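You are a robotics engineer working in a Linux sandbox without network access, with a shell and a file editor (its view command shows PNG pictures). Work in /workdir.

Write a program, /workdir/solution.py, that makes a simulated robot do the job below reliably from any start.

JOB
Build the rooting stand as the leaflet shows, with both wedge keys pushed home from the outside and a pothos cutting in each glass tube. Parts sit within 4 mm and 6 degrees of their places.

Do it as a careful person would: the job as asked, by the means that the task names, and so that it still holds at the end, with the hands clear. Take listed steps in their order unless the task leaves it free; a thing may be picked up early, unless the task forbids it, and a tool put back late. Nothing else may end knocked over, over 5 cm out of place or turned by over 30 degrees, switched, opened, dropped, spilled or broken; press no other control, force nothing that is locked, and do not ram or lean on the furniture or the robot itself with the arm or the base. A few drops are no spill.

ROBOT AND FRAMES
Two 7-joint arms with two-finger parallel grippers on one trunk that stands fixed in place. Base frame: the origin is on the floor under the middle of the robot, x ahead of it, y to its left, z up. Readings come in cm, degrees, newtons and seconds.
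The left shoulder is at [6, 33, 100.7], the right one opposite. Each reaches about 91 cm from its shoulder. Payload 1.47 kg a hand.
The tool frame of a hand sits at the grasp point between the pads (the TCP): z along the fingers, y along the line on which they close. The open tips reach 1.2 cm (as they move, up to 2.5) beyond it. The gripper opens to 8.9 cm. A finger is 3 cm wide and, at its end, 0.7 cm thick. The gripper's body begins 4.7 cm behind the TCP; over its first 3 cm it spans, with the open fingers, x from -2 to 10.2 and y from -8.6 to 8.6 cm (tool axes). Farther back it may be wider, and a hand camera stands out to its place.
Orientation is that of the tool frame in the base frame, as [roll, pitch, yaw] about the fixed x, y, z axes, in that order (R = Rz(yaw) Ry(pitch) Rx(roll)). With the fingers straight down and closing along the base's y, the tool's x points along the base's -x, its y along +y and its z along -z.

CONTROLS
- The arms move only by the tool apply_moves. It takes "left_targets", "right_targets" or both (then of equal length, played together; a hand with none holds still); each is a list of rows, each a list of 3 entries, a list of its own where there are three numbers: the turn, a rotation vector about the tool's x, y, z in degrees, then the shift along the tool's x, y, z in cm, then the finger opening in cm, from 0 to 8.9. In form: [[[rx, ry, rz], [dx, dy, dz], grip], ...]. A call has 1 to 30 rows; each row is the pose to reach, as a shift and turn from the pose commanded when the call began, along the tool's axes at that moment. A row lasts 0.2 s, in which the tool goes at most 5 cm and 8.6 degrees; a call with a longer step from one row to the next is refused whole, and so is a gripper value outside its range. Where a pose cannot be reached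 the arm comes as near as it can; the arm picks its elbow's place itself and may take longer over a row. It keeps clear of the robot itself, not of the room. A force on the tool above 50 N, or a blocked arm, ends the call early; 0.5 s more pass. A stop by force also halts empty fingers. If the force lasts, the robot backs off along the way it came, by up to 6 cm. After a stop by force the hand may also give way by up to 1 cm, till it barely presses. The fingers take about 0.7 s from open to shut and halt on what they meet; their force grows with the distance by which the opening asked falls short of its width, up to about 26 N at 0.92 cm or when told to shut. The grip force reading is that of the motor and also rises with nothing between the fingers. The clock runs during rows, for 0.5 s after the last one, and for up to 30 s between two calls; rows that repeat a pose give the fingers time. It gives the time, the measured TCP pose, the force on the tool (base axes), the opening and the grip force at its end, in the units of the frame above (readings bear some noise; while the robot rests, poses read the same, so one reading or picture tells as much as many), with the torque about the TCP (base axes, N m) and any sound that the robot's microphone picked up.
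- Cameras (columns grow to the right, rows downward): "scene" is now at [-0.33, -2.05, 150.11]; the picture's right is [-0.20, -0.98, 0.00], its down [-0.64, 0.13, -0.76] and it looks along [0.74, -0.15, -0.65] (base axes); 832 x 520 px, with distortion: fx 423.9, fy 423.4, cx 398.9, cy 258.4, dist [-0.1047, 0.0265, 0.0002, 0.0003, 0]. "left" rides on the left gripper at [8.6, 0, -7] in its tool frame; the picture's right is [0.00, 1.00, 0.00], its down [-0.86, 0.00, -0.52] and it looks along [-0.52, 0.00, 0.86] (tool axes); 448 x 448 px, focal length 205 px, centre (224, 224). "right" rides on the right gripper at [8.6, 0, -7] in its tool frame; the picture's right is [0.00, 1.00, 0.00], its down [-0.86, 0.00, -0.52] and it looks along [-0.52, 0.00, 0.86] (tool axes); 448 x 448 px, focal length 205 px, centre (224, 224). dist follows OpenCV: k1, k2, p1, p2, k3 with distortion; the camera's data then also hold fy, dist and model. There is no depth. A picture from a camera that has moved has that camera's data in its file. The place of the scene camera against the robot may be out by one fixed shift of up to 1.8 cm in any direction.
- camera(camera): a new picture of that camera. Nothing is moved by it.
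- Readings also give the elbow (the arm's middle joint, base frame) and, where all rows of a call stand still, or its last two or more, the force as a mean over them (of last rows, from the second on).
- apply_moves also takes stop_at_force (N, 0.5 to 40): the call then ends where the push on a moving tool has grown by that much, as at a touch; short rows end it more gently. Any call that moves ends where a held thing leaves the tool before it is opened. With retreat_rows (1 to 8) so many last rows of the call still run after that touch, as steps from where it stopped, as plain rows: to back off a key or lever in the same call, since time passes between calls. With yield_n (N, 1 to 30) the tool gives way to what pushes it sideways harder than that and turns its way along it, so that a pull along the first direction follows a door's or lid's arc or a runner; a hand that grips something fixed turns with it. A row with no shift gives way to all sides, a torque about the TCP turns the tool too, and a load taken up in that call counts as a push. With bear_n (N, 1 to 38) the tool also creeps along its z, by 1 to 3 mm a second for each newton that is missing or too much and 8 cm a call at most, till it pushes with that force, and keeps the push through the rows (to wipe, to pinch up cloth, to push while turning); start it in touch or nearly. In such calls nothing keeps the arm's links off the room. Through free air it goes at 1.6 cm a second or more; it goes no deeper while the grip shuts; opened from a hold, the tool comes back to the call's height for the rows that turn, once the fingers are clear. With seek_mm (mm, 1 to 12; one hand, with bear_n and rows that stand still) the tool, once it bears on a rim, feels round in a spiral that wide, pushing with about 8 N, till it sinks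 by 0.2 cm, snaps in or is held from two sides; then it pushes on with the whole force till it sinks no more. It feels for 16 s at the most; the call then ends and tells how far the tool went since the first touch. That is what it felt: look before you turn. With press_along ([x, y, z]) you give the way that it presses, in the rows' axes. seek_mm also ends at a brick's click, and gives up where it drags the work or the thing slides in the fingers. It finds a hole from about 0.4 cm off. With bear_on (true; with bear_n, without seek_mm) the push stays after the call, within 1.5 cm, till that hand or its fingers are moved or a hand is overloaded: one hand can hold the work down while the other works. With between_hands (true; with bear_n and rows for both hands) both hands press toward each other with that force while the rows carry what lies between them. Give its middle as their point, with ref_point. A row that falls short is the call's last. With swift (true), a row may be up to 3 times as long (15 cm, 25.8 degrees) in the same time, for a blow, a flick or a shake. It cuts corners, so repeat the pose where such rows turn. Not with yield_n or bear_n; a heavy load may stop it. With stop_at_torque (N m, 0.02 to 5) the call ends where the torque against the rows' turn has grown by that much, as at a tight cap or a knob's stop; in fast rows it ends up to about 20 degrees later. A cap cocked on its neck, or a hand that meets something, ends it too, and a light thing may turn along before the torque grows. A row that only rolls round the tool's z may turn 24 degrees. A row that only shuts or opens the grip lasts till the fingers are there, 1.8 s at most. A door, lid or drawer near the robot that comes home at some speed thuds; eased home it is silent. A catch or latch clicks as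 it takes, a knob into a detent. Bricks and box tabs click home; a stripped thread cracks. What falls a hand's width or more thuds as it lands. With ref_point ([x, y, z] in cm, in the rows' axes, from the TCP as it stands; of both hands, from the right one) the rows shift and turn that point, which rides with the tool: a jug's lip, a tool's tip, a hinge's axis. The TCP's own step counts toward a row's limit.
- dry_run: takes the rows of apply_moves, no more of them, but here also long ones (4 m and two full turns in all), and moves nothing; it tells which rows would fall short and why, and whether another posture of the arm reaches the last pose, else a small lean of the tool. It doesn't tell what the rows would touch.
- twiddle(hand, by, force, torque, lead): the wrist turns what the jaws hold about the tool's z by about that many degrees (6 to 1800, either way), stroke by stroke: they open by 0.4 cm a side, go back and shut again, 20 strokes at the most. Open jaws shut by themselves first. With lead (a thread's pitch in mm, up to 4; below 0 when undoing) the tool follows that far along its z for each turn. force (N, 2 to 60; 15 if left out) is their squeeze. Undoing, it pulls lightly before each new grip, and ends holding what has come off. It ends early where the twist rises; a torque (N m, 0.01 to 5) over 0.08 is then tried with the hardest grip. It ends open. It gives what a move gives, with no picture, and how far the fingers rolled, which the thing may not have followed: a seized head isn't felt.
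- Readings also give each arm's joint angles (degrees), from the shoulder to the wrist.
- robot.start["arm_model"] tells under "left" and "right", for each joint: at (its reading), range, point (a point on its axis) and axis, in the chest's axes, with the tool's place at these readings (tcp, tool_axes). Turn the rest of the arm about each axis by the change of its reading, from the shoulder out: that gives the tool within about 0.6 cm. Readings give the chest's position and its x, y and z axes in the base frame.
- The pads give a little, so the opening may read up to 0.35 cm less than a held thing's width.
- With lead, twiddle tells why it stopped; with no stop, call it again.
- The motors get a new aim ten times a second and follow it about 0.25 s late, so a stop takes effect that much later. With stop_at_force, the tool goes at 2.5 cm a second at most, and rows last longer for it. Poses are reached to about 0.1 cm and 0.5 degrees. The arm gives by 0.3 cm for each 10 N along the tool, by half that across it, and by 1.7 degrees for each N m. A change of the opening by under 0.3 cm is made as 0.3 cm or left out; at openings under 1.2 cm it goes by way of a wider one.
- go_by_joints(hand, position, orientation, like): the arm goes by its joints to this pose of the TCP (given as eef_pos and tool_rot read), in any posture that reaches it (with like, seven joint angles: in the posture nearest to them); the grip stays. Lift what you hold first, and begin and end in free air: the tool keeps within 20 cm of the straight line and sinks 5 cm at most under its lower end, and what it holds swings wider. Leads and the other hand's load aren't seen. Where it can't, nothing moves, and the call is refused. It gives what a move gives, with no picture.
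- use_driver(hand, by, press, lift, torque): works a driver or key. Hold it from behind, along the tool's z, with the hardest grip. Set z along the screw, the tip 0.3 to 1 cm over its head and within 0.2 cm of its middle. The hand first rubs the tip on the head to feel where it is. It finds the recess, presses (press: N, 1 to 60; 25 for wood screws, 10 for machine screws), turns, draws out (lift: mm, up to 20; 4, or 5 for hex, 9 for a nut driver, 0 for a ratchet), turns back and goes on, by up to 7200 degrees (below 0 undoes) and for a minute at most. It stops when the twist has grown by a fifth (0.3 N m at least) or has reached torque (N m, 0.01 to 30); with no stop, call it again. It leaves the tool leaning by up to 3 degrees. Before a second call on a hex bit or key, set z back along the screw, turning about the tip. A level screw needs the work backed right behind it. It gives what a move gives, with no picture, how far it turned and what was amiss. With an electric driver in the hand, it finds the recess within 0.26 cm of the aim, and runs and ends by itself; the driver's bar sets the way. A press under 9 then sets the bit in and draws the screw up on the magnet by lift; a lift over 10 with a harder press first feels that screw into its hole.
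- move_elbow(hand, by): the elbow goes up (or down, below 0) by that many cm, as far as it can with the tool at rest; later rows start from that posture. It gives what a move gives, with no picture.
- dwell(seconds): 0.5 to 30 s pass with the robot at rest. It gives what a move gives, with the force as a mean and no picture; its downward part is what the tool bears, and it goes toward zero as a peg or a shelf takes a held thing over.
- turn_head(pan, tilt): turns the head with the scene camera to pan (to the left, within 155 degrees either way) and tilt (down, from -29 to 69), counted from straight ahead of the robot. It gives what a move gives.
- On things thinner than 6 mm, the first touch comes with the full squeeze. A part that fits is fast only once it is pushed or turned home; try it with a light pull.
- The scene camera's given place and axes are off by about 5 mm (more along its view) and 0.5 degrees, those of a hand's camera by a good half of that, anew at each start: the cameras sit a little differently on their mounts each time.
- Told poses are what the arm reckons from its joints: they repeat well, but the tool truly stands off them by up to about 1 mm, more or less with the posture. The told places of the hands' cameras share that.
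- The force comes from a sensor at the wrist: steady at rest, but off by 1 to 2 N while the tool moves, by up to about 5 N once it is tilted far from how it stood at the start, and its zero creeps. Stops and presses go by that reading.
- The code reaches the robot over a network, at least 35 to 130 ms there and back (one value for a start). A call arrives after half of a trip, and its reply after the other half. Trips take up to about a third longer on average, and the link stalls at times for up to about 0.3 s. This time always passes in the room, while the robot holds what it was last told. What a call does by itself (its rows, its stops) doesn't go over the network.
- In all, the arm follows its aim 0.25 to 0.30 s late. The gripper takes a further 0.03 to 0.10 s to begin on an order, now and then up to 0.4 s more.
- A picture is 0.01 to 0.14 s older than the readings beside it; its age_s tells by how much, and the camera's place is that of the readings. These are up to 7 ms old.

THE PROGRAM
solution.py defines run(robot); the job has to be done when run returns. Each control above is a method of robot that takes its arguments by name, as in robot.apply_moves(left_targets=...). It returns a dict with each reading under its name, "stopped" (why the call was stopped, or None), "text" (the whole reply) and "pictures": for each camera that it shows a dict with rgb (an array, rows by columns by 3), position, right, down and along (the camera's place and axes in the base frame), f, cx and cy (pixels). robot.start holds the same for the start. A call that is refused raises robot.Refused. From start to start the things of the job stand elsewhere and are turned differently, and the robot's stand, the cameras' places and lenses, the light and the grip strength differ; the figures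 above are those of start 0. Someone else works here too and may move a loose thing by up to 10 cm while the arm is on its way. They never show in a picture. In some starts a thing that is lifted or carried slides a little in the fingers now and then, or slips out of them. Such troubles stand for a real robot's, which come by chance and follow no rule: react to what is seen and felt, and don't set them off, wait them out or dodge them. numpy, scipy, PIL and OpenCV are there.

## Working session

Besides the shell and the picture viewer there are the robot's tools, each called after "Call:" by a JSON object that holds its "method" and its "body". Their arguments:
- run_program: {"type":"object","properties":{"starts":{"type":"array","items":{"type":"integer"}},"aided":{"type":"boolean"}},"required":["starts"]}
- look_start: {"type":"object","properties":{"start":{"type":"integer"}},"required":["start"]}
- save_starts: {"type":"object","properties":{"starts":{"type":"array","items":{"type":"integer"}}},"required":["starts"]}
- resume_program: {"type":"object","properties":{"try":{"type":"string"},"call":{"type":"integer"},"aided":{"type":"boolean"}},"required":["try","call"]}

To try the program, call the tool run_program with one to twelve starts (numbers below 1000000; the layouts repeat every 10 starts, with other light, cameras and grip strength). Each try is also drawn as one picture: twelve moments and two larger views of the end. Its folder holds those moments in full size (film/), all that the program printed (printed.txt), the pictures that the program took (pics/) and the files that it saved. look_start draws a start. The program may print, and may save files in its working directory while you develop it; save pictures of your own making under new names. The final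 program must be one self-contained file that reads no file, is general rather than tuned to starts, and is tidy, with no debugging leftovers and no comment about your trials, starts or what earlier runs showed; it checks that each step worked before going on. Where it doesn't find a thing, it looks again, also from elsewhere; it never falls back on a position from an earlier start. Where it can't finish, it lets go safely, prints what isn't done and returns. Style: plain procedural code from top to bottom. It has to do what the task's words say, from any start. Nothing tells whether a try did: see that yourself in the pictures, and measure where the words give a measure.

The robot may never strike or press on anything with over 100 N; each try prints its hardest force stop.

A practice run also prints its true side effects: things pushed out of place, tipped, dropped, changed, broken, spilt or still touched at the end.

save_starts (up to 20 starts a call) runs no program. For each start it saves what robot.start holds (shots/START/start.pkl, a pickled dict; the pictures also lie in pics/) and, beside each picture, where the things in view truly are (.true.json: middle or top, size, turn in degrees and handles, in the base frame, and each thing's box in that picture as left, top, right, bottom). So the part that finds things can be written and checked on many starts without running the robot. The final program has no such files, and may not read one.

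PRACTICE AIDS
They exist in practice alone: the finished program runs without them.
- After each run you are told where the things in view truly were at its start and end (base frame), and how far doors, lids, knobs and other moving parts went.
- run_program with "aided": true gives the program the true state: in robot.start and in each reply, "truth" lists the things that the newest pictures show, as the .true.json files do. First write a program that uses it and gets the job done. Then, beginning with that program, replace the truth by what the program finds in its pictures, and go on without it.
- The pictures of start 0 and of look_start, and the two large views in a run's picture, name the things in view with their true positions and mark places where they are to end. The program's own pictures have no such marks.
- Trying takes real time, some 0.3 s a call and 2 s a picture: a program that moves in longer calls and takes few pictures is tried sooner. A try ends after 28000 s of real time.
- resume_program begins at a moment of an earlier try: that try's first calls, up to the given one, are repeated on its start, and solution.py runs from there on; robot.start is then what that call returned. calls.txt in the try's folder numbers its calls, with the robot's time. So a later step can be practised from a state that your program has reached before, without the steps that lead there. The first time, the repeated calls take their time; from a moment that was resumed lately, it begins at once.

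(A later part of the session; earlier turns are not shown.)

```bash
cd /workdir && cat src/c_vision.py
```

```text
# ---------------------------------------------------------------- pictures

EDGE_NOISE = 0.5                                            # pixels
WOBBLE = np.array([0.03, 0.03, 0.03, 0.06, 0.06, 0.06])     # of a reading of the tool's pose
MOUNT_SLACK = np.array([0.2, 0.2, 0.4, 0.3, 0.3, 0.3])   # of a camera on its hand


def tool_pose(hand):
    R = Rotation.from_euler("xyz", S["last"][hand + "_tool_rot"], degrees=True).as_matrix()
    return frame(S["last"][hand + "_eef_pos"], R)


def opening(hand):
    return S["last"][hand + "_grip_width"]


def picture(hand):
    """A picture from a hand's camera, with the state of both hands and of what they hold."""
    shot = S["robot"].camera(camera=hand)["pictures"][hand]
    return dict(hand=hand, image=shot["rgb"].astype(np.float32), f=shot["f"], wobble=np.zeros(6),
                centre=np.array([shot["cx"], shot["cy"]]) - 0.5,
                tool={h: tool_pose(h) for h in HANDS}, width={h: opening(h) for h in HANDS})


def camera_pose(view):
    return nudged(view["tool"][view["hand"]] @ S["camera"][view["hand"]], S["mount"][view["hand"]] + view["wobble"])


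def to_pixels(view, local):
    return local[..., :2] / np.maximum(local[..., 2:], 0.5) * view["f"] + view["centre"]


def project(view, points):
    return to_pixels(view, apply(inverse(camera_pose(view)), points))


def sample(image, pixels, outside=0.0):
    grid = pixels.astype(np.float32).reshape(len(pixels), -1, 2)
    values = cv2.remap(image, grid, None, cv2.INTER_LINEAR, borderValue=outside)
    return values.reshape(pixels.shape[:-1] + image.shape[2:])


def pose_in(view, thing):
    """The pose of a thing in the base frame at the time of a picture."""
    if thing["hand"] is None:
        return thing["T"]
    tool, camera = view["tool"][thing["hand"]], S["camera"][thing["hand"]]
    if thing["hand"] == view["hand"]:
        tool = nudged(tool @ camera, view["wobble"]) @ inverse(camera)
    return tool @ thing["T"]


def blocked(solid, T, points, eye):
    """Which of the points a prism with pose T hides from the eye."""
    into = inverse(T @ frame(R=solid["axes"]))
    start = apply(into, points)
    way = apply(into, eye) - start + 1e-9
    a, b = (solid["low"] - start) / way, (solid["high"] - start) / way
    near, far = np.maximum(np.minimum(a, b).max(1), 0), np.minimum(np.maximum(a, b).min(1), 1)
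    hit = near < far
    if hit.any() and solid["mask"] is not None:
        t = near[hit, None] + (far - near)[hit, None] * np.linspace(0.01, 0.99, 16)
        cell = np.round((start[hit, None, :2] + t[..., None] * way[hit, None, :2] - solid["low"][:2]) / CELL)
        cell = np.clip(cell.astype(int), 0, np.array(solid["mask"].shape[::-1]) - 1)
        hit[hit] = solid["mask"][cell[..., 1], cell[..., 0]].any(1)
    return hit


def tip_reach(width):
    """How far the finger tips reach beyond the TCP at an opening."""
    return float(np.interp(width, (0, 1.5, 3, 4.5, 6, 7.5, 8.9), (2.5, 2.53, 2.48, 2.35, 2.1, 1.72, 1.2)))


def hand_boxes(width, grow=0.0):
    """Boxes (low, high) round the fingers, their links and the gripper's body, in the tool frame."""
    tip, half = tip_reach(width), width / 2
    sides = [((-1.6, half, tip - 1.2), (1.6, half + 0.75, tip)),
             ((-1.6, half, tip - 4.2), (1.6, half + 1.15, tip - 1.2)),
             ((-1.6, half + 0.3, tip - 6.0), (1.6, half + 2.4, tip - 3.4)),
             ((-1.6, half + 0.3, -8.5), (1.6, half + 4.8, tip - 5.2))]
    boxes = sides + [((a[0], -b[1], a[2]), (b[0], -a[1], b[2])) for a, b in sides]
    boxes += [((-3.2, -5.6, -16), (3.2, 5.6, -7.3)), ((-6.5, -2.5, -17), (-3, 2.5, -9.5)),
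              ((-5.0, -5.0, -32), (5.0, 5.0, -16))]
    return [(np.array(a) - grow, np.array(b) + grow) for a, b in boxes]


def hidden_by_hands(view, points, pixels, grow=0.15):
    height, width = view["image"].shape[:2]
    hidden = (pixels < 4).any(1) | (pixels > (width - 5, height - 5)).any(1)
    hidden |= pixels[:, 1] > 372 + 55 * np.clip((abs(pixels[:, 0] - 224) - 130) / 94, 0, 1) ** 2
    eye = camera_pose(view)[:3, 3]
    for hand in HANDS:
        for low, high in hand_boxes(view["width"][hand], grow):
            hidden |= blocked(dict(low=low, high=high, axes=np.eye(3), mask=None), view["tool"][hand], points, eye)
    return hidden


def leafy(view, pixels):
    """Which of the pixels lie on or beside a leaf."""
    if "leaves" not in view:
        red, green, blue = cv2.GaussianBlur(view["image"], (0, 0), 1.0).transpose(2, 0, 1)
        view["leaves"] = cv2.dilate(np.float32(green > 1.25 * np.maximum(red, blue) + 4), np.ones((5, 5)))
    return sample(view["leaves"], pixels) > 0.5


def with_flanks(form, eye):
    """The edge points of a shape, with the outline that its round sides have for an eye."""
    edges = [form["edges"]]
    for (radius, z0, z1), side in product(form["barrels"], (-1, 1)):
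        R = turn(UP * (heading(eye) + side * np.degrees(np.arccos(min(1, radius / np.hypot(eye[0], eye[1]))))))
        edges += [[[R @ (radius, 0, z), UP, R @ (1, 0.1, 0), R @ (1, -0.1, 0), 0 * UP]] for z in np.arange(z0, z1, 0.3)]
    return np.vstack(edges)


def visible_edges(view, thing):
    """The edge points of a thing that should show in a picture: place and direction in its own frame, and weight."""
    T, camera = pose_in(view, thing), camera_pose(view)
    eye = apply(inverse(T), camera[:3, 3])
    point, way, face_a, face_b, twin = with_flanks(thing["shape"], eye).transpose(1, 0, 2)
    sight = unit(eye - point)
    a, b = (face_a * sight).sum(1), (face_b * sight).sum(1)
    outline = (a > 0) != (b > 0)
    pixel, normal = edge_geometry(view, thing, point, way)[1:3]
    apart = abs(((project(view, apply(T, point + twin)) - pixel) * normal).sum(1)) + 9 * ~twin.any(1)
    keep = (outline | ((np.minimum(a, b) > 0) & (apart > 3))) & (abs((way * sight).sum(1)) < 0.95)
    world = apply(T, point + 0.06 * (face_a + face_b))
    local = apply(inverse(camera), world)
    stem = point[:, 2] < -PLUG
    keep &= (local[:, 2] > 2) & (stem | ~leafy(view, pixel))
    keep[keep] = ~hidden_by_hands(view, world[keep], to_pixels(view, local[keep]))
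    for other in THINGS.values():
        for solid in other["shape"]["prisms"] * bool(keep.any()):
            keep[keep] = ~blocked(solid, pose_in(view, other), world[keep], camera[:3, 3])
    return point[keep], way[keep], np.where(outline[keep], 1.0, 0.5)


def edge_geometry(view, thing, point, way):
    """Edge points in the camera's frame, their pixels, the edges' normals there, and pixels along these per cm."""
    M = inverse(camera_pose(view)) @ pose_in(view, thing)
    local = apply(M, point)
    pixel = to_pixels(view, local)
    along = unit(to_pixels(view, apply(M, point + 0.01 * way)) - pixel)
    normal = np.c_[-along[:, 1], along[:, 0]]
    slope = np.stack([((to_pixels(view, local + 0.01 * e) - pixel) * normal).sum(1) * 100 for e in np.eye(3)], 1)
    return local, pixel, normal, slope


def nearest_edges(view, pixel, normal, reach):
    """For each pixel, how far along its normal the picture's edge lies, and how strong that edge is."""
    s = np.arange(-reach - 2.5, reach + 2.51, 0.5)
    along = np.c_[normal[:, 1], -normal[:, 0]]
    line = pixel[:, None] + s[:, None] * normal[:, None]
    profile = sum(sample(view["image"], line + k * along[:, None]) for k in (-1, 0, 1)) / 3
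    rise = (profile[:, 4:] - profile[:, :-4] + 1.5 * (profile[:, 3:-1] - profile[:, 1:-3])) / 3.5
    strength = np.sqrt((rise ** 2).sum(2) / 3 + 2 * rise.var(2))
    left, middle, right = strength[:, :-2], strength[:, 1:-1], strength[:, 2:]
    s = s[3:-3]
    merit = np.where((middle >= left) & (middle > right), np.sqrt(middle) * np.exp(-(s / reach) ** 2), 0)
    best, rows = merit.argmax(1), np.arange(len(pixel))
    left, middle, right = left[rows, best], middle[rows, best], right[rows, best]
    offset = s[best] + 0.25 * np.clip((left - right) / (left - 2 * middle + right - 1e-6), -1, 1)
    contrast = 100 * middle / (profile[rows, best + 3].mean(1) + 40)
    return offset, np.where(merit[rows, best] > 0, contrast, 0)


def lever(slope, arm):
    """Change of pixel distances with a shift (cm) and a turn (degrees), for points at the given arms."""
    return np.c_[slope, np.radians(np.cross(arm, slope))]


def fit(views, slacks, reaches=(3, 2, 1.5, 1.5), mounts=False):
    """Moves the named things, each within its slack, till their edges lie on the edges in the pictures.

    What sits on a thing moves with it. With mounts, the cameras' places on the hands are found as well.
    Each thing gets a "match": the share of its edge points that lie on an edge in the pictures. The result is
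    that share for the first thing's lengthwise or crosswise edges, whichever is less.
    """
    names = list(slacks)
    members = [(i, t) for i, name in enumerate(names) for t in family(name)]
    start = [THINGS[name]["T"].copy() for name in names]
    slack = np.concatenate(list(slacks.values()) + [WOBBLE * (len(views) > 1)] * len(views) + [MOUNT_SLACK * mounts] * 2)
    slack += 1e-5
    x = np.concatenate([np.zeros(6 * (len(names) + len(views)))] + [S["mount"][h] * mounts for h in HANDS])
    for view in views:
        view["wobble"] = np.zeros(6)
    for round_, reach in enumerate(reaches):
        if round_ in (0, 2):
            seen = [(j, i, k, *visible_edges(view, t)) for j, view in enumerate(views) for k, (i, t) in enumerate(members)]
        rows = [np.zeros((0, len(x) + 3))]
        for j, i, k, point, way, trust in (entry for entry in seen if len(entry[3]) > 2):
            view, thing = views[j], members[k][1]
            local, pixel, normal, slope = edge_geometry(view, thing, point, way)
            offset, contrast = nearest_edges(view, pixel, normal, reach)
            into = inverse(pose_in(view, THINGS[names[i]])) @ camera_pose(view)
            J = np.zeros((len(point), len(x) // 6, 6))
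            J[:, i] = lever(slope @ into[:3, :3].T, apply(into, local) - THINGS[names[i]]["pivot"])
            J[:, len(names) + j] = -lever(slope, local) * (thing["hand"] != view["hand"])
            J[:, HANDS.index(view["hand"]) - 2] = -lever(slope, local)
            weight = trust * np.clip((contrast - 1.5) / 4, 0, 1)
            rows.append(np.c_[J.reshape(len(point), -1), offset, weight, np.full(len(point), k)])
        rows = np.vstack(rows)
        J, (offset, weight, owner) = rows[:, :-3], rows[:, -3:].T
        step = np.zeros(len(x))
        for scale in reach * np.array([0.8, 0.5, 0.3, 0.25]):
            w = weight / (1 + ((offset - J @ step) / scale) ** 2) ** 2 / EDGE_NOISE ** 2
            step = np.linalg.solve(J.T @ (J * w[:, None]) + np.diag(slack ** -2.0), J.T @ (w * offset) - x / slack ** 2)
        x += step
        blocks = x.reshape(-1, 6).copy()
        for i, name in enumerate(names):
            put(name, nudged(start[i], blocks[i], THINGS[name]["pivot"]))
        for j, view in enumerate(views):
            view["wobble"] = blocks[len(names) + j]
        if mounts:
            S["mount"] = dict(zip(HANDS, blocks[-2:]))
    good = (abs(offset - J @ step) < 0.7) & (weight > 0.1)
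    for k, (_, thing) in enumerate(members):
        thing["count"] = int((owner == k).sum())
        thing["match"] = float(good[owner == k].sum() / max(thing["count"], 1))
    telling = unit(J[:, :3])[:, :2] ** 2
    return float(((good @ telling) / (telling.sum(0) + 2)).min())


def match(name, doubt=5):
    """How well a thing, with all that sits on it, lay on the edges in the last fit. Doubt tells against few points."""
    things = family(name)
    return sum(t["match"] * t["count"] for t in things) / (sum(t["count"] for t in things) + doubt)


# ---------------------------------------------------------------- searching the table

GRID = np.stack(np.meshgrid(np.arange(44, 90, 0.25), np.arange(-46, 48, 0.25), indexing="ij"), -1)
KERNEL = np.stack(np.meshgrid(*[np.arange(-70, 71) / 4] * 2, indexing="ij"), -1)
FOUND = 0.45                                            # the least match of a thing that counts as found
RESTING = np.array([0.3, 0.3, 0.06, 0.03, 0.03, 1.5])   # the slack of a thing on the table whose place is known,
LYING = np.array([1.0, 1.0, 0.03, 0.05, 0.05, 6.0])     # of one whose place is a guess,
ASKEW = np.array([0.6, 0.6, 0.6, 5.0, 5.0, 5.0])        # of one that may lie on something else,
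SEATED = np.array([0.05, 0.05, 0.04, 0.4, 0.4, 1.0])    # and of a part that sits in another


def on_plane(view, image, z):
    """A picture as it falls on a level plane over the table, and where the plane shows in it."""
    points = np.c_[GRID.reshape(-1, 2), np.full(GRID.size // 2, z)]
    pixels = project(view, points)
    few = np.s_[::4, ::4]
    shown = ~hidden_by_hands(view, points.reshape(*GRID.shape[:2], 3)[few].reshape(-1, 3),
                             pixels.reshape(GRID.shape)[few].reshape(-1, 2), 0.4)
    shown = shown.reshape(GRID[few].shape[:2]).repeat(4, 0).repeat(4, 1)
    return sample(image, pixels.reshape(GRID.shape)), shown


def tint(view):
    """For each pixel, from 0 to 1, how surely its colour is not the table's."""
    if "tint" not in view:
        light = np.log(cv2.GaussianBlur(view["image"], (0, 0), 0.8) + 6)
        table, shown = on_plane(view, light, S["table"])
        table = table[shown & (table[..., 2] > np.median(table[shown][:, 2]))]
        hue = np.linalg.norm(np.diff(light - np.median(table - table[:, :1], 0), axis=2), axis=2)
        dark = np.median(table[:, 1]) - light[..., 1]
        view["tint"] = np.clip(np.maximum((hue - 0.035) / 0.05, (dark - 0.85) / 0.2), 0, 1).astype(np.float32)
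    return view["tint"]


def cover(views, height):
    """For each picture, a map of where something is at a height over the table; masked where it is hidden."""
    maps, shown = zip(*[on_plane(view, tint(view), S["table"] + height) for view in views])
    return np.ma.array(maps, mask=~np.array(shown))


def beyond(name, T, grid):
    """How far the cells of a grid lie outside the patch that a thing with pose T stands over."""
    sides = ConvexHull(apply(T, THINGS[name]["shape"]["points"])[:, :2]).equations
    return (grid @ sides[:, :2].T + sides[:, 2]).max(-1)


def footprint(name, margin):
    return (beyond(name, pose(name), GRID) < margin) & ~np.bool_(THINGS[name]["lost"])


def candidates(views, form, taken, count):
    """The poses on the table at which a patch of the shape's size stands out best."""
    covered = cover(views, form["level"]).mean(0).filled(0.5).astype(np.float32)
    yaws = np.arange(0, 180, 180 / min(90, round(form["high"][0] * 8)))
    scores = []
    for yaw in yaws:
        off = (abs(KERNEL @ turn((0, 0, yaw))[:2, :2]) - form["high"][:2]).max(-1)
        inside, band = (off < 0) & (off > -0.9), (off > 0.3) & (off < 1.3)
        kernel = np.float32(inside / inside.sum() - band / band.sum())
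        scores.append(cv2.filter2D(covered, -1, kernel, borderType=cv2.BORDER_REPLICATE))
    best, yaw = np.max(scores, 0), yaws[np.argmax(scores, 0)]
    for name in taken:
        best[footprint(name, 0.3)] = -1
    poses = []
    for _ in range(count):
        cell = np.unravel_index(best.argmax(), best.shape)
        if best[cell] > 0.25:
            poses.append(flat(*GRID[cell], S["table"], yaw[cell]))
        best[np.linalg.norm(GRID - GRID[cell], axis=-1) < 2.0] = -1
    return poses


def strange_edges(view, name):
    """For each pixel, the direction of the edges near it (as a doubled angle), save those of the other known things."""
    light = np.log(cv2.GaussianBlur(view["image"], (0, 0), 0.7) + 25)
    dy, dx = np.gradient(light, axis=(0, 1))
    field = np.dstack([(dx * dx - dy * dy).sum(2), (2 * dx * dy).sum(2)]) / ((dx * dx + dy * dy).sum(2)[..., None] + 0.003)
    for thing in THINGS.values():
        point, way, _ = visible_edges(view, thing)
        for ends in project(view, apply(pose_in(view, thing), point[:, None] + way[:, None] * [[-0.3], [0.3]])):
            if thing["name"] != name:
                cv2.line(field, *np.round(ends).astype(int).tolist(), (0, 0), 4)
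    return np.float32(field)


def fallen_poses(views, name, near):
    """Likely poses of a thing that has fallen near a place, any way up, on the table or on other things.

    Random poses are let down onto what is there; those whose edges show best are kept and varied, ever more finely.
    """
    form, random, ground = THINGS[name]["shape"], np.random.default_rng(), np.full(GRID.shape[:2], S["table"], np.float32)
    for thing in THINGS.values():
        if thing["name"] != name and not thing["hand"]:
            top = apply(thing["T"], thing["shape"]["points"])[:, 2].max()
            ground = np.maximum(ground, np.float32(top * footprint(thing["name"], -0.3)))
    fields, size, poses = [strange_edges(view, name) for view in views], np.abs(form["points"]).max(), []
    for fall in form["falls"]:
        edges = with_flanks(form, 30 * fall[2])
        edges = edges[(edges[:, 2:4] @ fall[2]).max(1) > -0.01 + 0.3 * edges[:, 4].any(1)]
        edges, hull = random.permutation(edges)[:50], random.permutation(form["edges"][:, 0])[:60]
        middle = edges[:, 0].mean(0)
        point, way, hull = ((p @ fall.T).astype(np.float32) for p in (edges[:, 0] - middle, edges[:, 1], hull - middle))
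        x = random.normal(size=(30000, 5)) * (8, 8, 9, 7, 400) + (*near[:2], 0, 0, 0)
        x[::2, 2:4] = 0
        for blur in (3.5, 2.8, 2.2, 1.6, 1.2):
            R = np.float32(Rotation.from_euler("xyz", x[:, 2:], degrees=True).as_matrix().transpose(0, 2, 1))
            place, under = np.float32(np.c_[x[:, :2], 0 * x[:, 0]])[:, None], hull @ R
            cells = ((under + place)[..., :2] - GRID[0, 0])[..., ::-1] * 4
            place[:, 0, 2] = (sample(ground, cells, S["table"]) - under[..., 2]).max(1)
            world, ways, score = point @ R + place, way @ R, 0
            for view, field in zip(views, fields):
                pixel = project(view, world)
                u, v = np.moveaxis(unit(project(view, world + 0.1 * ways) - pixel), -1, 0)
                found = sample(cv2.GaussianBlur(field, (0, 0), blur), pixel)
                score += (found[..., 0] * (v * v - u * u) - found[..., 1] * 2 * u * v).mean(1)
            best = x[np.argsort(-score)[:3000]]
            kept = np.argsort(-score)[np.sort(np.unique(np.round(best[:, [0, 1, 4]] / (1.5, 1.5, 30)), axis=0, return_index=True)[1])]
            spread = blur * np.array([0.12, 0.12, 2, 1.2, 9 / size])
            x = np.repeat(x[kept[:int(30 * blur)]], 80, 0) + random.normal(size=(80 * len(kept[:int(30 * blur)]), 5)) * spread * (np.arange(80 * len(kept[:int(30 * blur)])) % 80 > 0)[:, None]
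        poses += [frame(place[k, 0], R[k].T @ fall) @ frame(-middle) for k in kept[:4]]
    return poses


def resting(name, slack):
    """A slack that is given in the table's axes, in those of a thing."""
    return (slack.reshape(2, 3) @ abs(pose(name)[:3, :3])).ravel()


def grounded(name, T):
    """A pose of a thing, raised or lowered till it rests on the table, unless it lies on something else."""
    lift = apply(T, THINGS[name]["shape"]["edges"][:, 0])[:, 2].min() - S["table"]
    return shifted(T, -lift * UP * (lift < 0.6))


def levelled(name, T):
    """A pose of a thing, tipped to the nearest way in which it can lie on a level top."""
    up = max((fall[2] for fall in THINGS[name]["shape"]["falls"]), key=lambda up: up @ T[2, :3])
    axis = unit(np.cross(up, T[2, :3])) * angle_between(up, T[2, :3])
    return nudged(T, np.r_[0, 0, 0, axis], THINGS[name]["shape"]["points"].mean(0))


def search(views, name, taken, fallen=False):
    """Looks for a thing all over the table, away from the things that are taken. Tells whether it was found.

    One that may have fallen is also looked for lying about, and in the slots into which it may have dropped.
    """
    thing, before = THINGS[name], pose(name)

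    def trial(T, slack, on=None):
        put(name, T)
        fit(views, {name: resting(name, slack)}, (5, 3, 2, 1.5))
        return match(name, 35) - 0.05 * (slack is ASKEW), thing["T"], on

    trials = [trial(pose(on) @ local, SEATED, on) for on, local in thing["slots"].items() if fallen]
    if name in SEEN_BY:
        for T in candidates(views, thing["shape"], taken, 6) + [flat(*before[:2, 3], S["table"], heading(before[:3, 0]))]:
            for half_turn in (0, 180)[:1 + name.startswith("key")]:
                trials.append(trial(flat(*T[:3, 3], along(T, heading(before[:3, 0])) + half_turn), LYING))
    if fallen and thing["shape"]["falls"] and max(trials, key=lambda t: t[0], default=[0])[0] < 0.75:
        for T in fallen_poses(views, name, before[:3, 3]):
            trials.append(trial(T, ASKEW))
            trials.append(trial(grounded(name, levelled(name, thing["T"])), LYING))
    score, T, on = max(trials, key=lambda t: t[0])
    put(name, T if score > FOUND else before)
    thing.update(lost=score <= FOUND, on=on if score > FOUND else None)
    S['trials'] = sorted([round(t[0], 2) for t in trials])[::-1][:8]  # DEBUG
    return score > FOUND
```

```bash
cd /workdir && cat src/d_motion.py src/e_find.py
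```

```text
# ---------------------------------------------------------------- arms

SHOULDER = {"left": np.array([6.0, 33.0, 100.7]), "right": np.array([6.0, -33.0, 100.7])}
ARM = 64.0      # from the shoulder to the wrist, with a little in reserve
CAMERA_BOXES = [((6.5, -2.5, -11.5), (11.5, 2.5, -5.5)), ((3.0, -1.5, -17.0), (11.5, 1.5, -9.0))]


def arm_chain(hand, angles):
    """The tool's pose, and a point on each joint's axis, for seven joint angles."""
    model, chest = S["robot"].start["arm_model"][hand], np.array(S["robot"].start["chest position"])
    T, points = frame(chest), []
    for point, axis, angle, at in zip(model["point"], model["axis"], angles, model["at"]):
        points.append(apply(T, point))
        R = turn(unit(axis) * (angle - at))
        T = T @ frame(point - R @ point, R)
    return T @ frame(model["tcp"], np.array(model["tool_axes"]).T), np.array(points)


def stretch(hand, T):
    """How far the wrist has to be from the shoulder at least, for a pose of the tool."""
    shoulder = apply(inverse(T), SHOULDER[hand])
    return float(np.hypot(np.hypot(shoulder[0], shoulder[1]) - 7.6, shoulder[2] + 24.7))


def posture(hand, T):
    """Joint angles for a pose, with the elbow up and the joints well inside their ranges."""
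    limits = np.array(S["robot"].start["arm_model"][hand]["range"])

    def misfit(q):
        reached, points = arm_chain(hand, q)
        error = inverse(T) @ reached
        return np.r_[error[:3, 3], 20 * cv2.Rodrigues(error[:3, :3])[0].ravel(),
                     0.002 * q[2], 0.001 * q[4], 0.0005 * q[6], 0.004 * (132 - points[3, 2])]

    trials = [least_squares(misfit, [10, 20, 0, 100, j5, 30, j7], bounds=(limits[:, 0] + 8, limits[:, 1] - 8),
                            max_nfev=40) for j5, j7 in ((0, 0), (50, -80), (-50, 80))]
    return [float(q) for q in min(trials, key=lambda trial: trial.cost).x]


def force(hand):
    return np.array(S["last"][hand + "_ft_force"])


def torque(hand):
    return np.array(S["last"][hand + "_ft_torque"])


def note(hand, reply, aim):
    """Keeps the readings, and the pose that the arm was last told, which its next rows count from."""
    S["last"] = reply
    error = inverse(tool_pose(hand)) @ aim
    slack = 0.3 + 0.03 * np.linalg.norm(force(hand))
    reached = np.linalg.norm(error[:3, 3]) < slack and np.linalg.norm(turn_of(error[:3, :3])) < 5 * slack
    S["aim"][hand] = aim if reached and not reply["stopped"] else tool_pose(hand)
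    return reply["stopped"] or ("fell short" if np.linalg.norm(error[:3, 3]) > 0.9 else None)


def azimuth_of(T):
    return wrap(heading(T[:3, 1]) + 90)


def between(a, b, step):
    """Poses on the straight way from one pose to another, close enough for rows. The hand swings by way of the front."""
    swing = azimuth_of(b) - azimuth_of(a)
    swing = wrap(swing) if abs(swing) > 300 else swing
    shift, spin = b[:3, 3] - a[:3, 3], turn_of(a[:3, :3].T @ turn(-swing * UP) @ b[:3, :3])
    count = int(max(1, np.ceil(np.linalg.norm(shift) / step), np.ceil((np.linalg.norm(spin) + abs(swing)) / 7)))
    return [frame(a[:3, 3] + shift * t, turn(swing * t * UP) @ a[:3, :3] @ turn(spin * t))
            for t in np.arange(1, count + 1) / count]


def move(hand, *goals, step=2.5, **options):
    """Takes the tool through the poses on straight lines. Gives the reason if it was stopped."""
    path = [T for a, b in zip((S["aim"][hand],) + goals, goals) for T in between(a, b, step)]
    for first in range(0, len(path), 30):
        part = path[first:first + 30]
        steps = [inverse(S["aim"][hand]) @ T for T in part]
        rows = [[turn_of(T[:3, :3]).tolist(), T[:3, 3].tolist(), S["grip"][hand]] for T in steps]
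        stopped = note(hand, S["robot"].apply_moves(**{hand + "_targets": rows}, **options), part[-1])
        if stopped:
            return stopped
    return None


def travel(hand, goal):
    """Goes to a pose in free air by the joints, which also brings the arm into a good posture."""
    try:
        reply = S["robot"].go_by_joints(hand=hand, position=goal[:3, 3].tolist(), like=posture(hand, goal),
                                        orientation=Rotation.from_matrix(goal[:3, :3]).as_euler("xyz", True).tolist())
    except S["robot"].Refused:
        return move(hand, goal)
    return note(hand, reply, goal)


def grip(hand, width):
    S["grip"][hand] = float(np.clip(width, 0, FULL_OPEN))
    rows = [[[0, 0, 0], [0, 0, 0], S["grip"][hand]]]
    note(hand, S["robot"].apply_moves(**{hand + "_targets": rows}), S["aim"][hand])
    return opening(hand)


def viewpoint(hand, target, distance, azimuth, tilt=31.0):
    """The tool pose at which the hand's camera looks at a point from a distance."""
    R, camera = tool_axes(azimuth, tilt), S["camera"][hand]
    return frame(np.asarray(target, float) - R @ (camera[:3, 3] + distance * camera[:3, 2]), R)


# ---------------------------------------------------------------- keeping clear

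def cloud(*left_out):
    """Points on all the things that stand on the table."""
    return np.vstack([[(0, 0, -100.0)]] + [apply(t["T"], t["shape"]["points"]) for t in THINGS.values()
                                           if t["hand"] is None and t["name"] not in left_out])


def box_gap(points, low, high):
    return float(np.linalg.norm(np.maximum(np.maximum(low - points, points - high), 0), axis=1).min())


def hand_gap(T, width, points):
    """How near the hand comes to the points. The finger tips, which are placed exactly, count as a little smaller."""
    local = apply(inverse(T), points)
    local = np.vstack([local[np.linalg.norm(local - (0, 0, -10), axis=1) < 25], (99, 0, 0)])
    gaps = [box_gap(local, np.array(low), np.array(high)) for low, high in hand_boxes(width) + CAMERA_BOXES]
    corners = [apply(T, (x, y, z))[2] - S["table"] for x, z in ((-6.5, -9.5), (11.5, -5.5), (-5, -32)) for y in (-3, 3)]
    return min(gaps + corners)


def load_gap(T, name, points):
    """How near a held thing comes to the points, for a pose of the tool."""
    form = THINGS[name]["shape"]
    return box_gap(apply(inverse(T @ THINGS[name]["T"]), points), form["low"], form["high"])


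def ceiling():
    return cloud()[:, 2].max()


def go(hand, goal, width=None):
    """Takes the empty hand up, over everything, and down to a pose. The fingers get their width before it comes down."""
    now, level, points = S["aim"][hand], max(ceiling(), S["table"] + 15) + 9, cloud()
    width = width or opening(hand)
    near = np.linalg.norm(now[:3, 3] - goal[:3, 3]) < 12 and angle_between(now[:3, 0], goal[:3, 0]) < 35
    over = now
    if not (near and min(hand_gap(T, max(width, opening(hand)), points) for T in between(now, goal, 1.5)) > 1.0):
        if now[2, 3] < level - 1:
            move(hand, raised(hand, now, level))
        over = raised(hand, goal, level)
        travel(hand, over)
    if abs(opening(hand) - width) > 0.2:
        grip(hand, width)
    if over is not goal:
        move(hand, goal)


def raised(hand, T, level):
    """A pose brought up to a level, and drawn in towards the shoulder as far as the arm's reach needs."""
    if T[2, 3] > level - 1:
        return T
    T = shifted(T, UP * (level - T[2, 3]))
    inwards = unit((SHOULDER[hand] - T[:3, 3]) * (1, 1, 0))
    return shifted(T, inwards * 1.1 * max(0, stretch(hand, T) - ARM + 0.5))


def begin(robot):
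    S.clear()
    THINGS.clear()
    S.update(robot=robot, last=robot.start, table=74.0, mount={h: np.zeros(6) for h in HANDS}, camera={}, homes=[])
    S["aim"] = {h: tool_pose(h) for h in HANDS}
    S["grip"] = {h: min(opening(h), FULL_OPEN) for h in HANDS}
    for hand in HANDS:
        shot = robot.start["pictures"][hand]
        u, _, v = np.linalg.svd(np.c_[shot["right"], shot["down"], shot["along"]])
        S["camera"][hand] = inverse(tool_pose(hand)) @ frame(shot["position"], u @ v)


# ---------------------------------------------------------------- finding the things

LOOKOUTS = {"left": [((58, 28), 32, 0), ((63, 6), 33, -15), ((68, 26), 31, 35)],
            "right": [((57, -30), 34, 0), ((66, -20), 34, 15), ((62, -2), 33, 65)]}
PARKED = {"left": ((47, 36, 29), 0, 31), "right": ((54, -29, 27), 70, 70)}     # from where the right hand watches
SEEN_BY = {"base": "left", "wide rail": "left", "long rail": "left", "block": "left",
           "tube holder": "right", "cutting holder": "right", "key 1": "left", "key 2": "left"}
NEARBY = [0 * UP] + [far * turn(angle * UP)[:, 0] for far, first in ((0.25, 0), (0.5, 30)) for angle in range(first, 360, 60)]


def other(hand):
    return HANDS[hand == "left"]


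def held_by(hand):
    return next((name for name, thing in THINGS.items() if thing["hand"] == hand), None)


def park(hand):
    """Takes a hand, with what it may hold, to its own side."""
    place, azimuth, tilt = PARKED[hand]
    place, name = place + S["table"] * UP, held_by(hand)
    if name:
        carry(name, frame(place + (12, np.sign(place[1]) * 4, 0), S["aim"][hand][:3, :3]) @ THINGS[name]["T"])
    elif np.linalg.norm(S["aim"][hand][:3, 3] - place) > 1:
        go(hand, frame(place, tool_axes(azimuth, tilt)))


def overview(hand, aside=0.0):
    """Pictures of the hand's half of the table from above."""
    park(other(hand))
    views = []
    for (x, y), distance, azimuth in LOOKOUTS[hand]:
        go(hand, viewpoint(hand, (x - aside, y + aside, S["table"] + 1), distance, azimuth + 4 * aside), FULL_OPEN)
        views.append(picture(hand))
    return views


def roots():
    return [name for name, thing in THINGS.items() if thing["on"] is None and thing["hand"] is None]


def root(name):
    return root(THINGS[name]["on"]) if THINGS[name]["on"] else name


def enter(name):
    """Enters a thing that is still to be found, with what it holds."""
    nowhere = flat(0, 0, -100, 0 if "holder" in name else 90)
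    add(name, nowhere)
    contents = {"block": ("upright", (-2.8, 2.8), 0.3), "tube holder": ("tube", RACK_HOLES, 0.6),
                "cutting holder": ("cutting", RACK_HOLES, 7.4)}
    if name in contents:
        kind, places, z = contents[name]
        for k, x in enumerate(places):
            add(f"{kind} {k + 1}", nowhere @ flat(x, 0, z, 0), name)


def survey():
    """Finds all the things, the height of the table and the cameras' places on the hands."""
    for hand in HANDS:
        move(hand, raised(hand, S["aim"][hand], S["table"] + 29))
    views = {hand: overview(hand) for hand in HANDS[::-1]}
    for name, hand in SEEN_BY.items():
        taken = roots()
        enter(name)
        if not search(views[hand], name, taken):
            find_again(name)
        fit(views["left"] + views["right"], {name: RESTING for name in roots()}, mounts=True)
    park("right")
    close = []
    for azimuth, tilt in ((-70, 31), (10, 55)):
        go("left", viewpoint("left", apply(pose("base"), (0, 0, 1)) - (3, 0, 0), 24, azimuth, tilt))
        close.append(picture("left"))
    views = views["left"] + views["right"] + close + [picture("right")]
    fit(views, {name: RESTING + (0, 0, 0.5, 0, 0, 0) for name in roots()}, mounts=True)
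    S["table"] = float(np.mean([pose(name)[2, 3] for name in ("base", "wide rail", "long rail")]))
    for name in roots():
        put(name, flat(*pose(name)[:2, 3], S["table"], heading(pose(name)[:3, 0])))
    fit(views, {name: RESTING for name in roots()}, mounts=True)
    for name in roots():
        THINGS[name]["lost"] = match(name) < FOUND
    S["bare"] = cover(views[:-1], 0).min(0).filled(1) < 0.5
    S["bare"] |= np.any([footprint(name, 1.0) for name in roots()], 0)
    S["bare"] = cv2.medianBlur(np.uint8(S["bare"]), 7) > 0
    S["homes"] = [pose("base")] * 2


def base_is_off():
    """Whether the base has been moved from its place, where both hands reach it, and may still be slid back."""
    return any(np.linalg.norm(pose("base")[:3, 3] - T[:3, 3]) > 1.5 for T in S["homes"]) and not THINGS["wide rail"]["on"]


def look_for(name):
    """Searches the table for a thing, from one set of places after another. Tells whether it was found.

    If it is found where it was, the alarm was false, and less is asked of its match from then on.
    """
    first, before = SEEN_BY.get(name, "left"), pose(name)
    THINGS[name]["lost"] = not any(
        not held_by(hand) and search(overview(hand, aside), name, [n for n in roots() if n != name])
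        for hand, aside in ((first, 0), (other(first), 0), (first, 4), (other(first), 4)))
    dbg('   LOOKED FOR', name, THINGS[name]['lost'], S.get('trials'), _f(pose(name)[:3, 3]))  # DEBUG
    THINGS[name]["alarms"] += np.linalg.norm(pose(name)[:3, 3] - before[:3, 3]) < 0.7
    if name == "base" and base_is_off():
        raise Trouble("the base has been moved")
    return not THINGS[name]["lost"]


def find_again(name):
    if not look_for(name):
        raise Trouble(f"the {name} was not found")


def still_there(name, views):
    """Tells whether a thing shows where it was or close by, and makes its pose more exact."""
    bottom = root(name)
    before, trials = grounded(bottom, pose(bottom)), []
    for shift in NEARBY:
        put(bottom, shifted(before, shift))
        weaker = fit(views, {bottom: RESTING}, (4, 3, 2, 1.5))
        trials.append(((weaker + match(bottom)) / 2 - 0.05 * shift.any(), pose(bottom)))
        if trials[-1][0] > 0.66:
            break
    score, T = max(trials, key=lambda trial: trial[0])
    there = score > 0.47 - 0.07 * min(THINGS[bottom]["alarms"], 2) and np.linalg.norm(T[:3, 3] - before[:3, 3]) < 0.8
    put(bottom, T if there else before)
    dbg('   there?', name, '%.2f %.2f' % (score, match(name)), THINGS[name]['count'], len(trials), (T[:3, 3] - before[:3, 3]).round(2), '%.2f' % wrap(heading(T[:3, 0]) - heading(before[:3, 0])))  # DEBUG
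    return there


def all_in_place(views):
    """Tells whether all that should show in the pictures does. What does not is looked for."""
    missing = []
    for name in roots():
        before = pose(name)
        fit(views, {name: RESTING}, (4, 3, 2, 1.5))
        put(name, before)
        if match(name) < 0.28 and THINGS[name]["count"] >= 25 and THINGS[name]["alarms"] < 2:
            missing.append(name)
            dbg('   MISSING', name, '%.2f' % match(name), THINGS[name]['count'])  # DEBUG
    for name in missing:
        look_for(name)
    return not missing


def leans_anew(name, views):
    """An upright stands loosely in the block. Tells whether it shows with another lean than it had, and gives it that."""
    if THINGS[name]["on"] != "block":
        return False
    before, trials = pose(name), []
    for lean in (0, -12, -6, 6, 12):
        put(name, nudged(before, np.array([0, 0, 0, 0, lean, 0.0]), (0, 0, 0.7)))
        fit(views, {name: np.array([0.1, 0.1, 0.05, 0.3, 1.5, 1.0])}, (4, 3, 2, 1.5))
        trials.append((match(name) - 0.25 * (lean != 0), pose(name)))
    score, T = max(trials, key=lambda trial: trial[0])
    anew = score > 0.3 and angle_between(T[:3, 2], before[:3, 2]) > 3
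    put(name, T if anew else before)
    dbg('   lean?', name, _f([t[0] for t in trials]), anew)  # DEBUG
    return anew
```

```bash
cd /workdir && cat src/f_handle.py
```

```text
# ---------------------------------------------------------------- taking and carrying

def fingers_at(point, azimuth, tilt, width, edge=-1.5):
    """The tool pose that has a point of the fingers' end at a place: their lower corner, or another by its x."""
    R = tool_axes(azimuth, tilt)
    return frame(np.asarray(point, float) - R @ (edge, 0, tip_reach(width)), R)


def option(hand, T, width, gape, cost, squeeze=0.0, back=7.0):
    """A way to take a thing: its width between the fingers, their opening before, and what they are told to shut to."""
    return dict(hand=hand, T=T, width=width, gape=gape, cost=cost, squeeze=squeeze, back=back)


def drawn_back(T, by):
    return T @ frame((0, 0, -by))


def best_option(name, options, goals):
    """The way to take a thing that keeps the hand clear and within reach, there and at the thing's later poses.

    The first of these is where it will be let go.
    """
    points, best, chosen = cloud(name), -np.inf, None
    for way in sorted((way for way in options if not held_by(way["hand"])), key=lambda way: way["cost"]):
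        if 1.2 - way["cost"] <= best:
            break
        hand, poses = way["hand"], [way["T"]] + [goal @ inverse(pose(name)) @ way["T"] for goal in goals]
        lifted = shifted(way["T"], max(T[2, 3] - way["T"][2, 3] + 2 for T in poses) * UP)
        over = max(stretch(hand, T) for T in poses + [lifted, drawn_back(way["T"], way["back"])]) - ARM
        if over < 0.6 and all(abs(azimuth_of(T)) < 135 for T in poses):
            for T in poses[:2]:
                back = drawn_back(T, way["back"])
                poses += [drawn_back(T, 3), back] + [raised(hand, back, back[2, 3] + z) for z in (3, 6, 9)]
            gap = min(hand_gap(T, way["gape"], points) for T in poses)
            worth = min(gap, 1.2) - way["cost"] - max(0, over + 1) / 2
            if gap > 0.05 and worth > best:
                best, chosen = worth, way
    if chosen: dbg('   option', name, chosen['hand'], 'az %.0f tilt %.0f worth %.2f cost %.2f' % (azimuth_of(chosen['T']), np.degrees(np.arcsin(chosen['T'][2, 0])), best, chosen['cost']))  # DEBUG
    return chosen


def approach(name, options, goals):
    """Brings the open fingers round a thing, looking on the way whether all is still where it was."""
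    for _ in range(5):
        way = best_option(name, options(name), goals())
        if way is None:
            raise Trouble(f"the {name} cannot be reached")
        hand, hold = way["hand"], inverse(pose(name)) @ way["T"]
        park(other(hand))
        go(hand, drawn_back(way["T"], way["back"]), way["gape"])
        views = [picture(hand)]
        if leans_anew(name, views):
            continue
        if not still_there(name, views):
            find_again(root(name))
        elif all_in_place(views):
            T = pose(name) @ hold
            if not move(hand, drawn_back(T, 4), T, stop_at_force=5) and still_there(name, [picture(hand)]):
                if np.linalg.norm((pose(name) @ hold - tool_pose(hand))[:3, 3]) < 0.4:
                    return way, hold
            move(hand, drawn_back(T, way["back"]))
    raise Trouble(f"the fingers could not be brought to the {name}")


def take(name, options, goals, rise=2.5):
    """Grips a thing, lifts it and sees that it has come along."""
    thing = THINGS[name]
    if thing["hand"]:
        return
    way, hold = approach(name, options, goals)
    hand, origin = way["hand"], pose(name)
    error = inverse(origin @ hold) @ tool_pose(hand)
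    if abs(grip(hand, way["squeeze"]) - way["width"] + 0.05) > 0.3:
        grip(hand, way["gape"])
        move(hand, drawn_back(S["aim"][hand], way["back"]))
        raise Trouble(f"the {name} is not between the fingers")
    error = frame(error[:3, 3] * (1, 0, 1), turn(turn_of(error[:3, :3]) * (0, 1, 0)))
    thing.update(origin=(thing["on"], origin), hand=hand, on=None, T=inverse(hold @ error), way=way, rise=rise,
                 pivot=apply(hold, (-0.5, 0, tip_reach(way["width"]) - 1)))
    bring(name, pose(name) @ frame(rise * UP), step=1.0)
    score = measure_held(name, picture(hand))
    if pose(name)[2, 3] < origin[2, 3] + rise - 0.45:
        lower_back(name)
        raise Trouble(f"the {name} slid in the fingers and was put back")
    if score > 0.6:
        # The fingers centre what they hold, so what seems to be left over is an error in the camera's place.
        across = 0.7 * apply(thing["T"], thing["pivot"])[1] * np.array([0, -1, 0])
        S["camera"][hand], thing["T"] = shifted(S["camera"][hand], across), shifted(thing["T"], across)
        dbg('   across', hand, _f(across))  # DEBUG


def tool_for(name, goal):
    return goal @ inverse(THINGS[name]["T"])


def bring(name, *goals, **options):
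    """Moves a held thing through poses of its own. Gives the reason if it was stopped."""
    thing = THINGS[name]
    stopped = move(thing["hand"], *[tool_for(name, goal) for goal in goals], **options)
    if opening(thing["hand"]) < thing["way"]["width"] - 0.45 or "left the tool" in (stopped or ""):
        let_go(name)
        thing["on"], thing["T"] = thing["origin"]
        thing["lost"] = True
        raise Trouble(f"the {name} slipped out of the fingers")
    return stopped


def carry(name, goal):
    """Takes the held thing to a pose, at the least height that clears everything."""
    hand, points = THINGS[name]["hand"], cloud()
    start = S["aim"][hand] @ THINGS[name]["T"]
    lowest = max(start[2, 3], goal[2, 3], S["table"] + 3.8)
    for level in np.arange(lowest, max(lowest + 1, S["table"] + 30), 1.0):
        a, b = (shifted(T, (level - T[2, 3]) * UP) for T in (start, goal))
        path = between(tool_for(name, a), tool_for(name, b), 1.5)[1:-1]
        if all(hand_gap(T, opening(hand), points) > 0.9 and load_gap(T, name, points) > 1.3 for T in path):
            break
    if bring(name, a, b, goal, step=2.0):
        raise Trouble(f"the {name} could not be carried to its place")


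def measure_held(name, view):
    """Finds how a held thing lies between the fingers: it may have slid down along the pads or turned on them.

    An upright shows only its edge to the camera of the hand that holds it, so the other hand looks as well.
    """
    thing, trials = THINGS[name], []
    views = [view] + [picture(other(thing["hand"])) for _ in range(name.startswith("upright"))]
    before, across = thing["T"], abs(thing["T"][1, :3]) > 0.7
    down = -tool_pose(thing["hand"])[2, :3]
    for slide, swing in [(0, 0.15)] + [(slide, 2.0) for slide in np.arange(0, 3.1, 0.5)]:
        thing["T"] = shifted(before, slide * down)
        fit(views, {name: np.r_[np.where(across, 0.06, 0.2), np.where(across, swing, 0.15)]}, (4, 3, 2, 1.5))
        trials.append((match(name) - (0.05 + 3 / (thing["count"] + 5)) * (swing > 1) - 0.02 * (slide > 0), thing["T"]))
    score, thing["T"] = max(trials, key=lambda trial: trial[0])
    d = inverse(before) @ thing["T"]; dbg('   held', name, _f([t[0] for t in trials]), thing['count'], _f(apply(d, thing['pivot']) - thing['pivot']), _f(turn_of(d[:3, :3])))  # DEBUG
    return score


def let_go(name, on=None):
    """Opens the fingers and draws them back the way they came."""
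    thing = THINGS[name]
    hand, way = thing["hand"], thing["way"]
    thing.update(T=pose(name), hand=None, on=on, pivot=(0, 0, 0))
    grip(hand, way["gape"])
    move(hand, drawn_back(S["aim"][hand], way["back"]), step=1.5)
    return hand


def lower_back(name):
    """Lowers the held thing to where it was taken from and lets go."""
    on, origin = THINGS[name]["origin"]
    bring(name, origin @ frame(-0.1 * UP), step=0.15, stop_at_force=2.5)
    let_go(name, on)
    put(name, origin)


def put_back():
    """Returns whatever the hands hold to where it was taken from."""
    for name in filter(None, map(held_by, HANDS)):
        thing = THINGS[name]
        carry(name, thing["origin"][1] @ frame(thing["rise"] * UP))
        measure_held(name, picture(thing["hand"]))
        lower_back(name)


def set_down(name, place):
    """Carries the held thing to a free place on the table and leaves it there."""
    hand = THINGS[name]["hand"]
    for _ in range(3):
        goal = place()
        carry(name, shifted(goal, 3.8 * UP))
        view = picture(hand)
        measure_held(name, view)
        if all_in_place([view]):
            bring(name, shifted(goal, 0.6 * UP), step=0.4, stop_at_force=4)
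            bring(name, shifted(goal, -0.1 * UP), step=0.15, stop_at_force=2.5)
            if pose(name)[2, 3] < S["table"] + 0.5:
                break
    else:
        raise Trouble(f"the {name} could not be set down")
    let_go(name)
    put(name, flat(*pose(name)[:2, 3], S["table"], heading(pose(name)[:3, 0])))
    if not still_there(name, [picture(hand)]):
        find_again(name)


# ---------------------------------------------------------------- ways to take the parts

def board_by_holes(name):
    """The corners of the fingers reach into two holes of a rail or the base, and pinch the wood between them."""
    T, top, options = pose(name), THINGS[name]["shape"]["high"][2], []
    middle = flat(*T[:3, 3], along(T, -90) + 90)
    for hand, tilt, aside in product(HANDS, (45, 38, 31, 25, 20, 53, 60), (0, -4.8, 4.8)):
        depth = min(1.05, 1.15 * np.sin(np.radians(2 * tilt)))
        corner = apply(middle, (-depth / np.tan(np.radians(2 * tilt)), aside, top - depth))
        options.append(option(hand, fingers_at(corner, heading(middle[:3, 0]), tilt, WEB), WEB, 3.4,
                              0.015 * abs(tilt - 45) + 0.2 * abs(aside) + 0.3 * (hand == "right")))
    return options


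def upright_by_top(name):
    T = pose(name)
    return [option("left", T @ fingers_at((0, 0, UPRIGHT_TOP - 4.5), 90 * np.sign(T[0, 1]), tilt, 1.2, 0.0),
                   1.2, 3.0, 0.01 * tilt, back=8.5) for tilt in range(10, 70, 5)]


def key_by_head(name, hands=HANDS):
    """The fingers pinch the head's sides, best so that the tongue stays free; the camera may be over either end."""
    T, options = pose(name), []
    hands = [hand for hand in hands if abs(T[1, 3] - SHOULDER[hand][1]) < 48]
    for hand, side, lean, off in product(hands, (1, -1), (0, 7, 14, 21, 30, -12, -24, -36), (1.05, 0.2, -0.6)):
        height = 0.3 + 1.5 * abs(np.sin(np.radians(lean)))
        point = apply(T, (1.2 + off - (1.3 - height) * np.tan(np.radians(lean)), 0, height))
        grasp = fingers_at(point, heading(-side * T[:3, 0]), side * lean, 1.2, 0.0)
        options.append(option(hand, grasp, 1.2, 2.6, 0.01 * abs(lean) + 0.15 * (side < 0) + 0.3 * (1.05 - off)))
    return options


def round_by_side(name, z, width, squeeze, tilts):
    """The fingers' lower corner is beside the axis, at a height on the thing."""
    point, azimuth = apply(pose(name), (0, 0, z)), along(pose(name), 0)
    return [option("right", fingers_at(point, azimuth, tilt, width), width, width + 0.8, 0.01 * abs(tilt - tilts[0]), squeeze)
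            for tilt in tilts]


# ---------------------------------------------------------------- making room

def free_place(name, near, pull, yaws=None, least=0.25):
    """The roomiest pose for a thing on the table, not behind or right of the base, drawn towards a point; or None."""
    taken = np.any([footprint(n, GRID, 0.1) for n in roots() if n != name], 0)
    to_things, to_edge = (cv2.distanceTransform(np.uint8(m), cv2.DIST_L2, 5) / 4 for m in (~taken, S["bare"]))
    half, (x, y), (best, place) = THINGS[name]["shape"]["high"][:2], pose("base")[:2, 3], (-np.inf, None)
    for yaw in yaws or np.arange(-12, 13, 3) + 90 * np.sign(pose(name)[1, 0] + 1e-9):
        local = KERNEL @ turn((0, 0, yaw))[:2, :2]
        body, fingers = (abs(local) < half).all(-1), (abs(local) < half + (1.3 if "key" in name else 0.4)).all(-1)
        room = np.minimum(cv2.erode(to_things, np.uint8(fingers)), cv2.erode(to_edge, np.uint8(body), borderValue=0))
        merit = np.minimum(room, 2.0) - pull * np.linalg.norm(GRID - near, axis=-1)
        merit[(room < least) | (GRID[..., 0] > min(x, 68)) | (GRID[..., 1] < y - 10)] = -np.inf
        cell = np.unravel_index(merit.argmax(), merit.shape)
        if merit[cell] > best:
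            best, place = merit[cell], flat(*GRID[cell], S["table"], yaw)
    return place


def shift_aside(name, near, pull, yaws=None):
    """Moves a thing to a free place on the table."""
    def place():
        T = free_place(name, near, pull, yaws)
        if T is None:
            raise Trouble(f"there is no room on the table for the {name}")
        return T

    take(name, key_by_head if "key" in name else board_by_holes, lambda: [place()])
    set_down(name, place)


def slide_base_back():
    """Takes the base, just clear of the table, back to where it first stood."""
    home = S["homes"].pop()
    way, hold = approach("base", board_by_holes, lambda: [home])
    hand = way["hand"]
    if abs(grip(hand, 0) - WEB) < 0.3:
        move(hand, shifted(S["aim"][hand], 0.5 * UP), shifted(home @ hold, 0.5 * UP), step=0.4, stop_at_force=18)
        T = tool_pose(hand) @ inverse(hold)
        put("base", flat(*T[:2, 3], S["table"], heading(T[:3, 0])))
        move(hand, pose("base") @ hold, step=0.15)
    grip(hand, way["gape"])
    move(hand, drawn_back(S["aim"][hand], way["back"]), step=1.5)
    if not still_there("base", [picture(hand)]):
        find_again("base")


def next_move():
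    """The first of the fewest moves of things on the table that end with the long rail in front of the base."""
    y = pose("base")[1, 3]
    back, front, last = ("wide rail", (100, y), 2.0), ("wide rail", (0, y), 2.0), ("long rail", (54, y + 2), 0.03)
    keys = [(f"key {k}", (54, 42), 0.3) for k in (1, 2)]
    before = {name: pose(name) for name in roots()}
    for plan in ([last], [back, last], [front, last], keys + [last], keys + [back, last], keys + [front, last]):
        moves = []
        for name, near, pull in plan:
            place = free_place(name, near, pull, least=0.35)
            if place is not None and np.linalg.norm(place[:3, 3] - pose(name)[:3, 3]) > 2:
                moves.append((name, near, pull))
                put(name, place)
        for name, T in before.items():
            put(name, T)
        if last in moves:
            return moves[0]
    raise Trouble("there is no room to bring the long rail within reach")


def bring_near(name):
    """Makes room in front of the base and lays the long rail there: behind the stand it would be out of reach."""
    put_back()
    for _ in range(8):
        if pose(name)[0, 3] < pose("base")[0, 3]:
            return
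        shift_aside(*next_move())
    raise Trouble(f"the {name} could not be brought within reach")


def make_takeable(name, options, goals, yaw):
    """Moves a thing to open table, turning it towards a heading, till it can be taken in a way that suits its seat."""
    for _ in range(3):
        if THINGS[name]["hand"] or best_option(name, options(name), goals()):
            return
        now = heading(pose(name)[:3, 0])
        shift_aside(name, pose("base")[:2, 3] - (14, 0), 0.3, [now + np.clip(wrap(yaw - now), -90, 90)])
```

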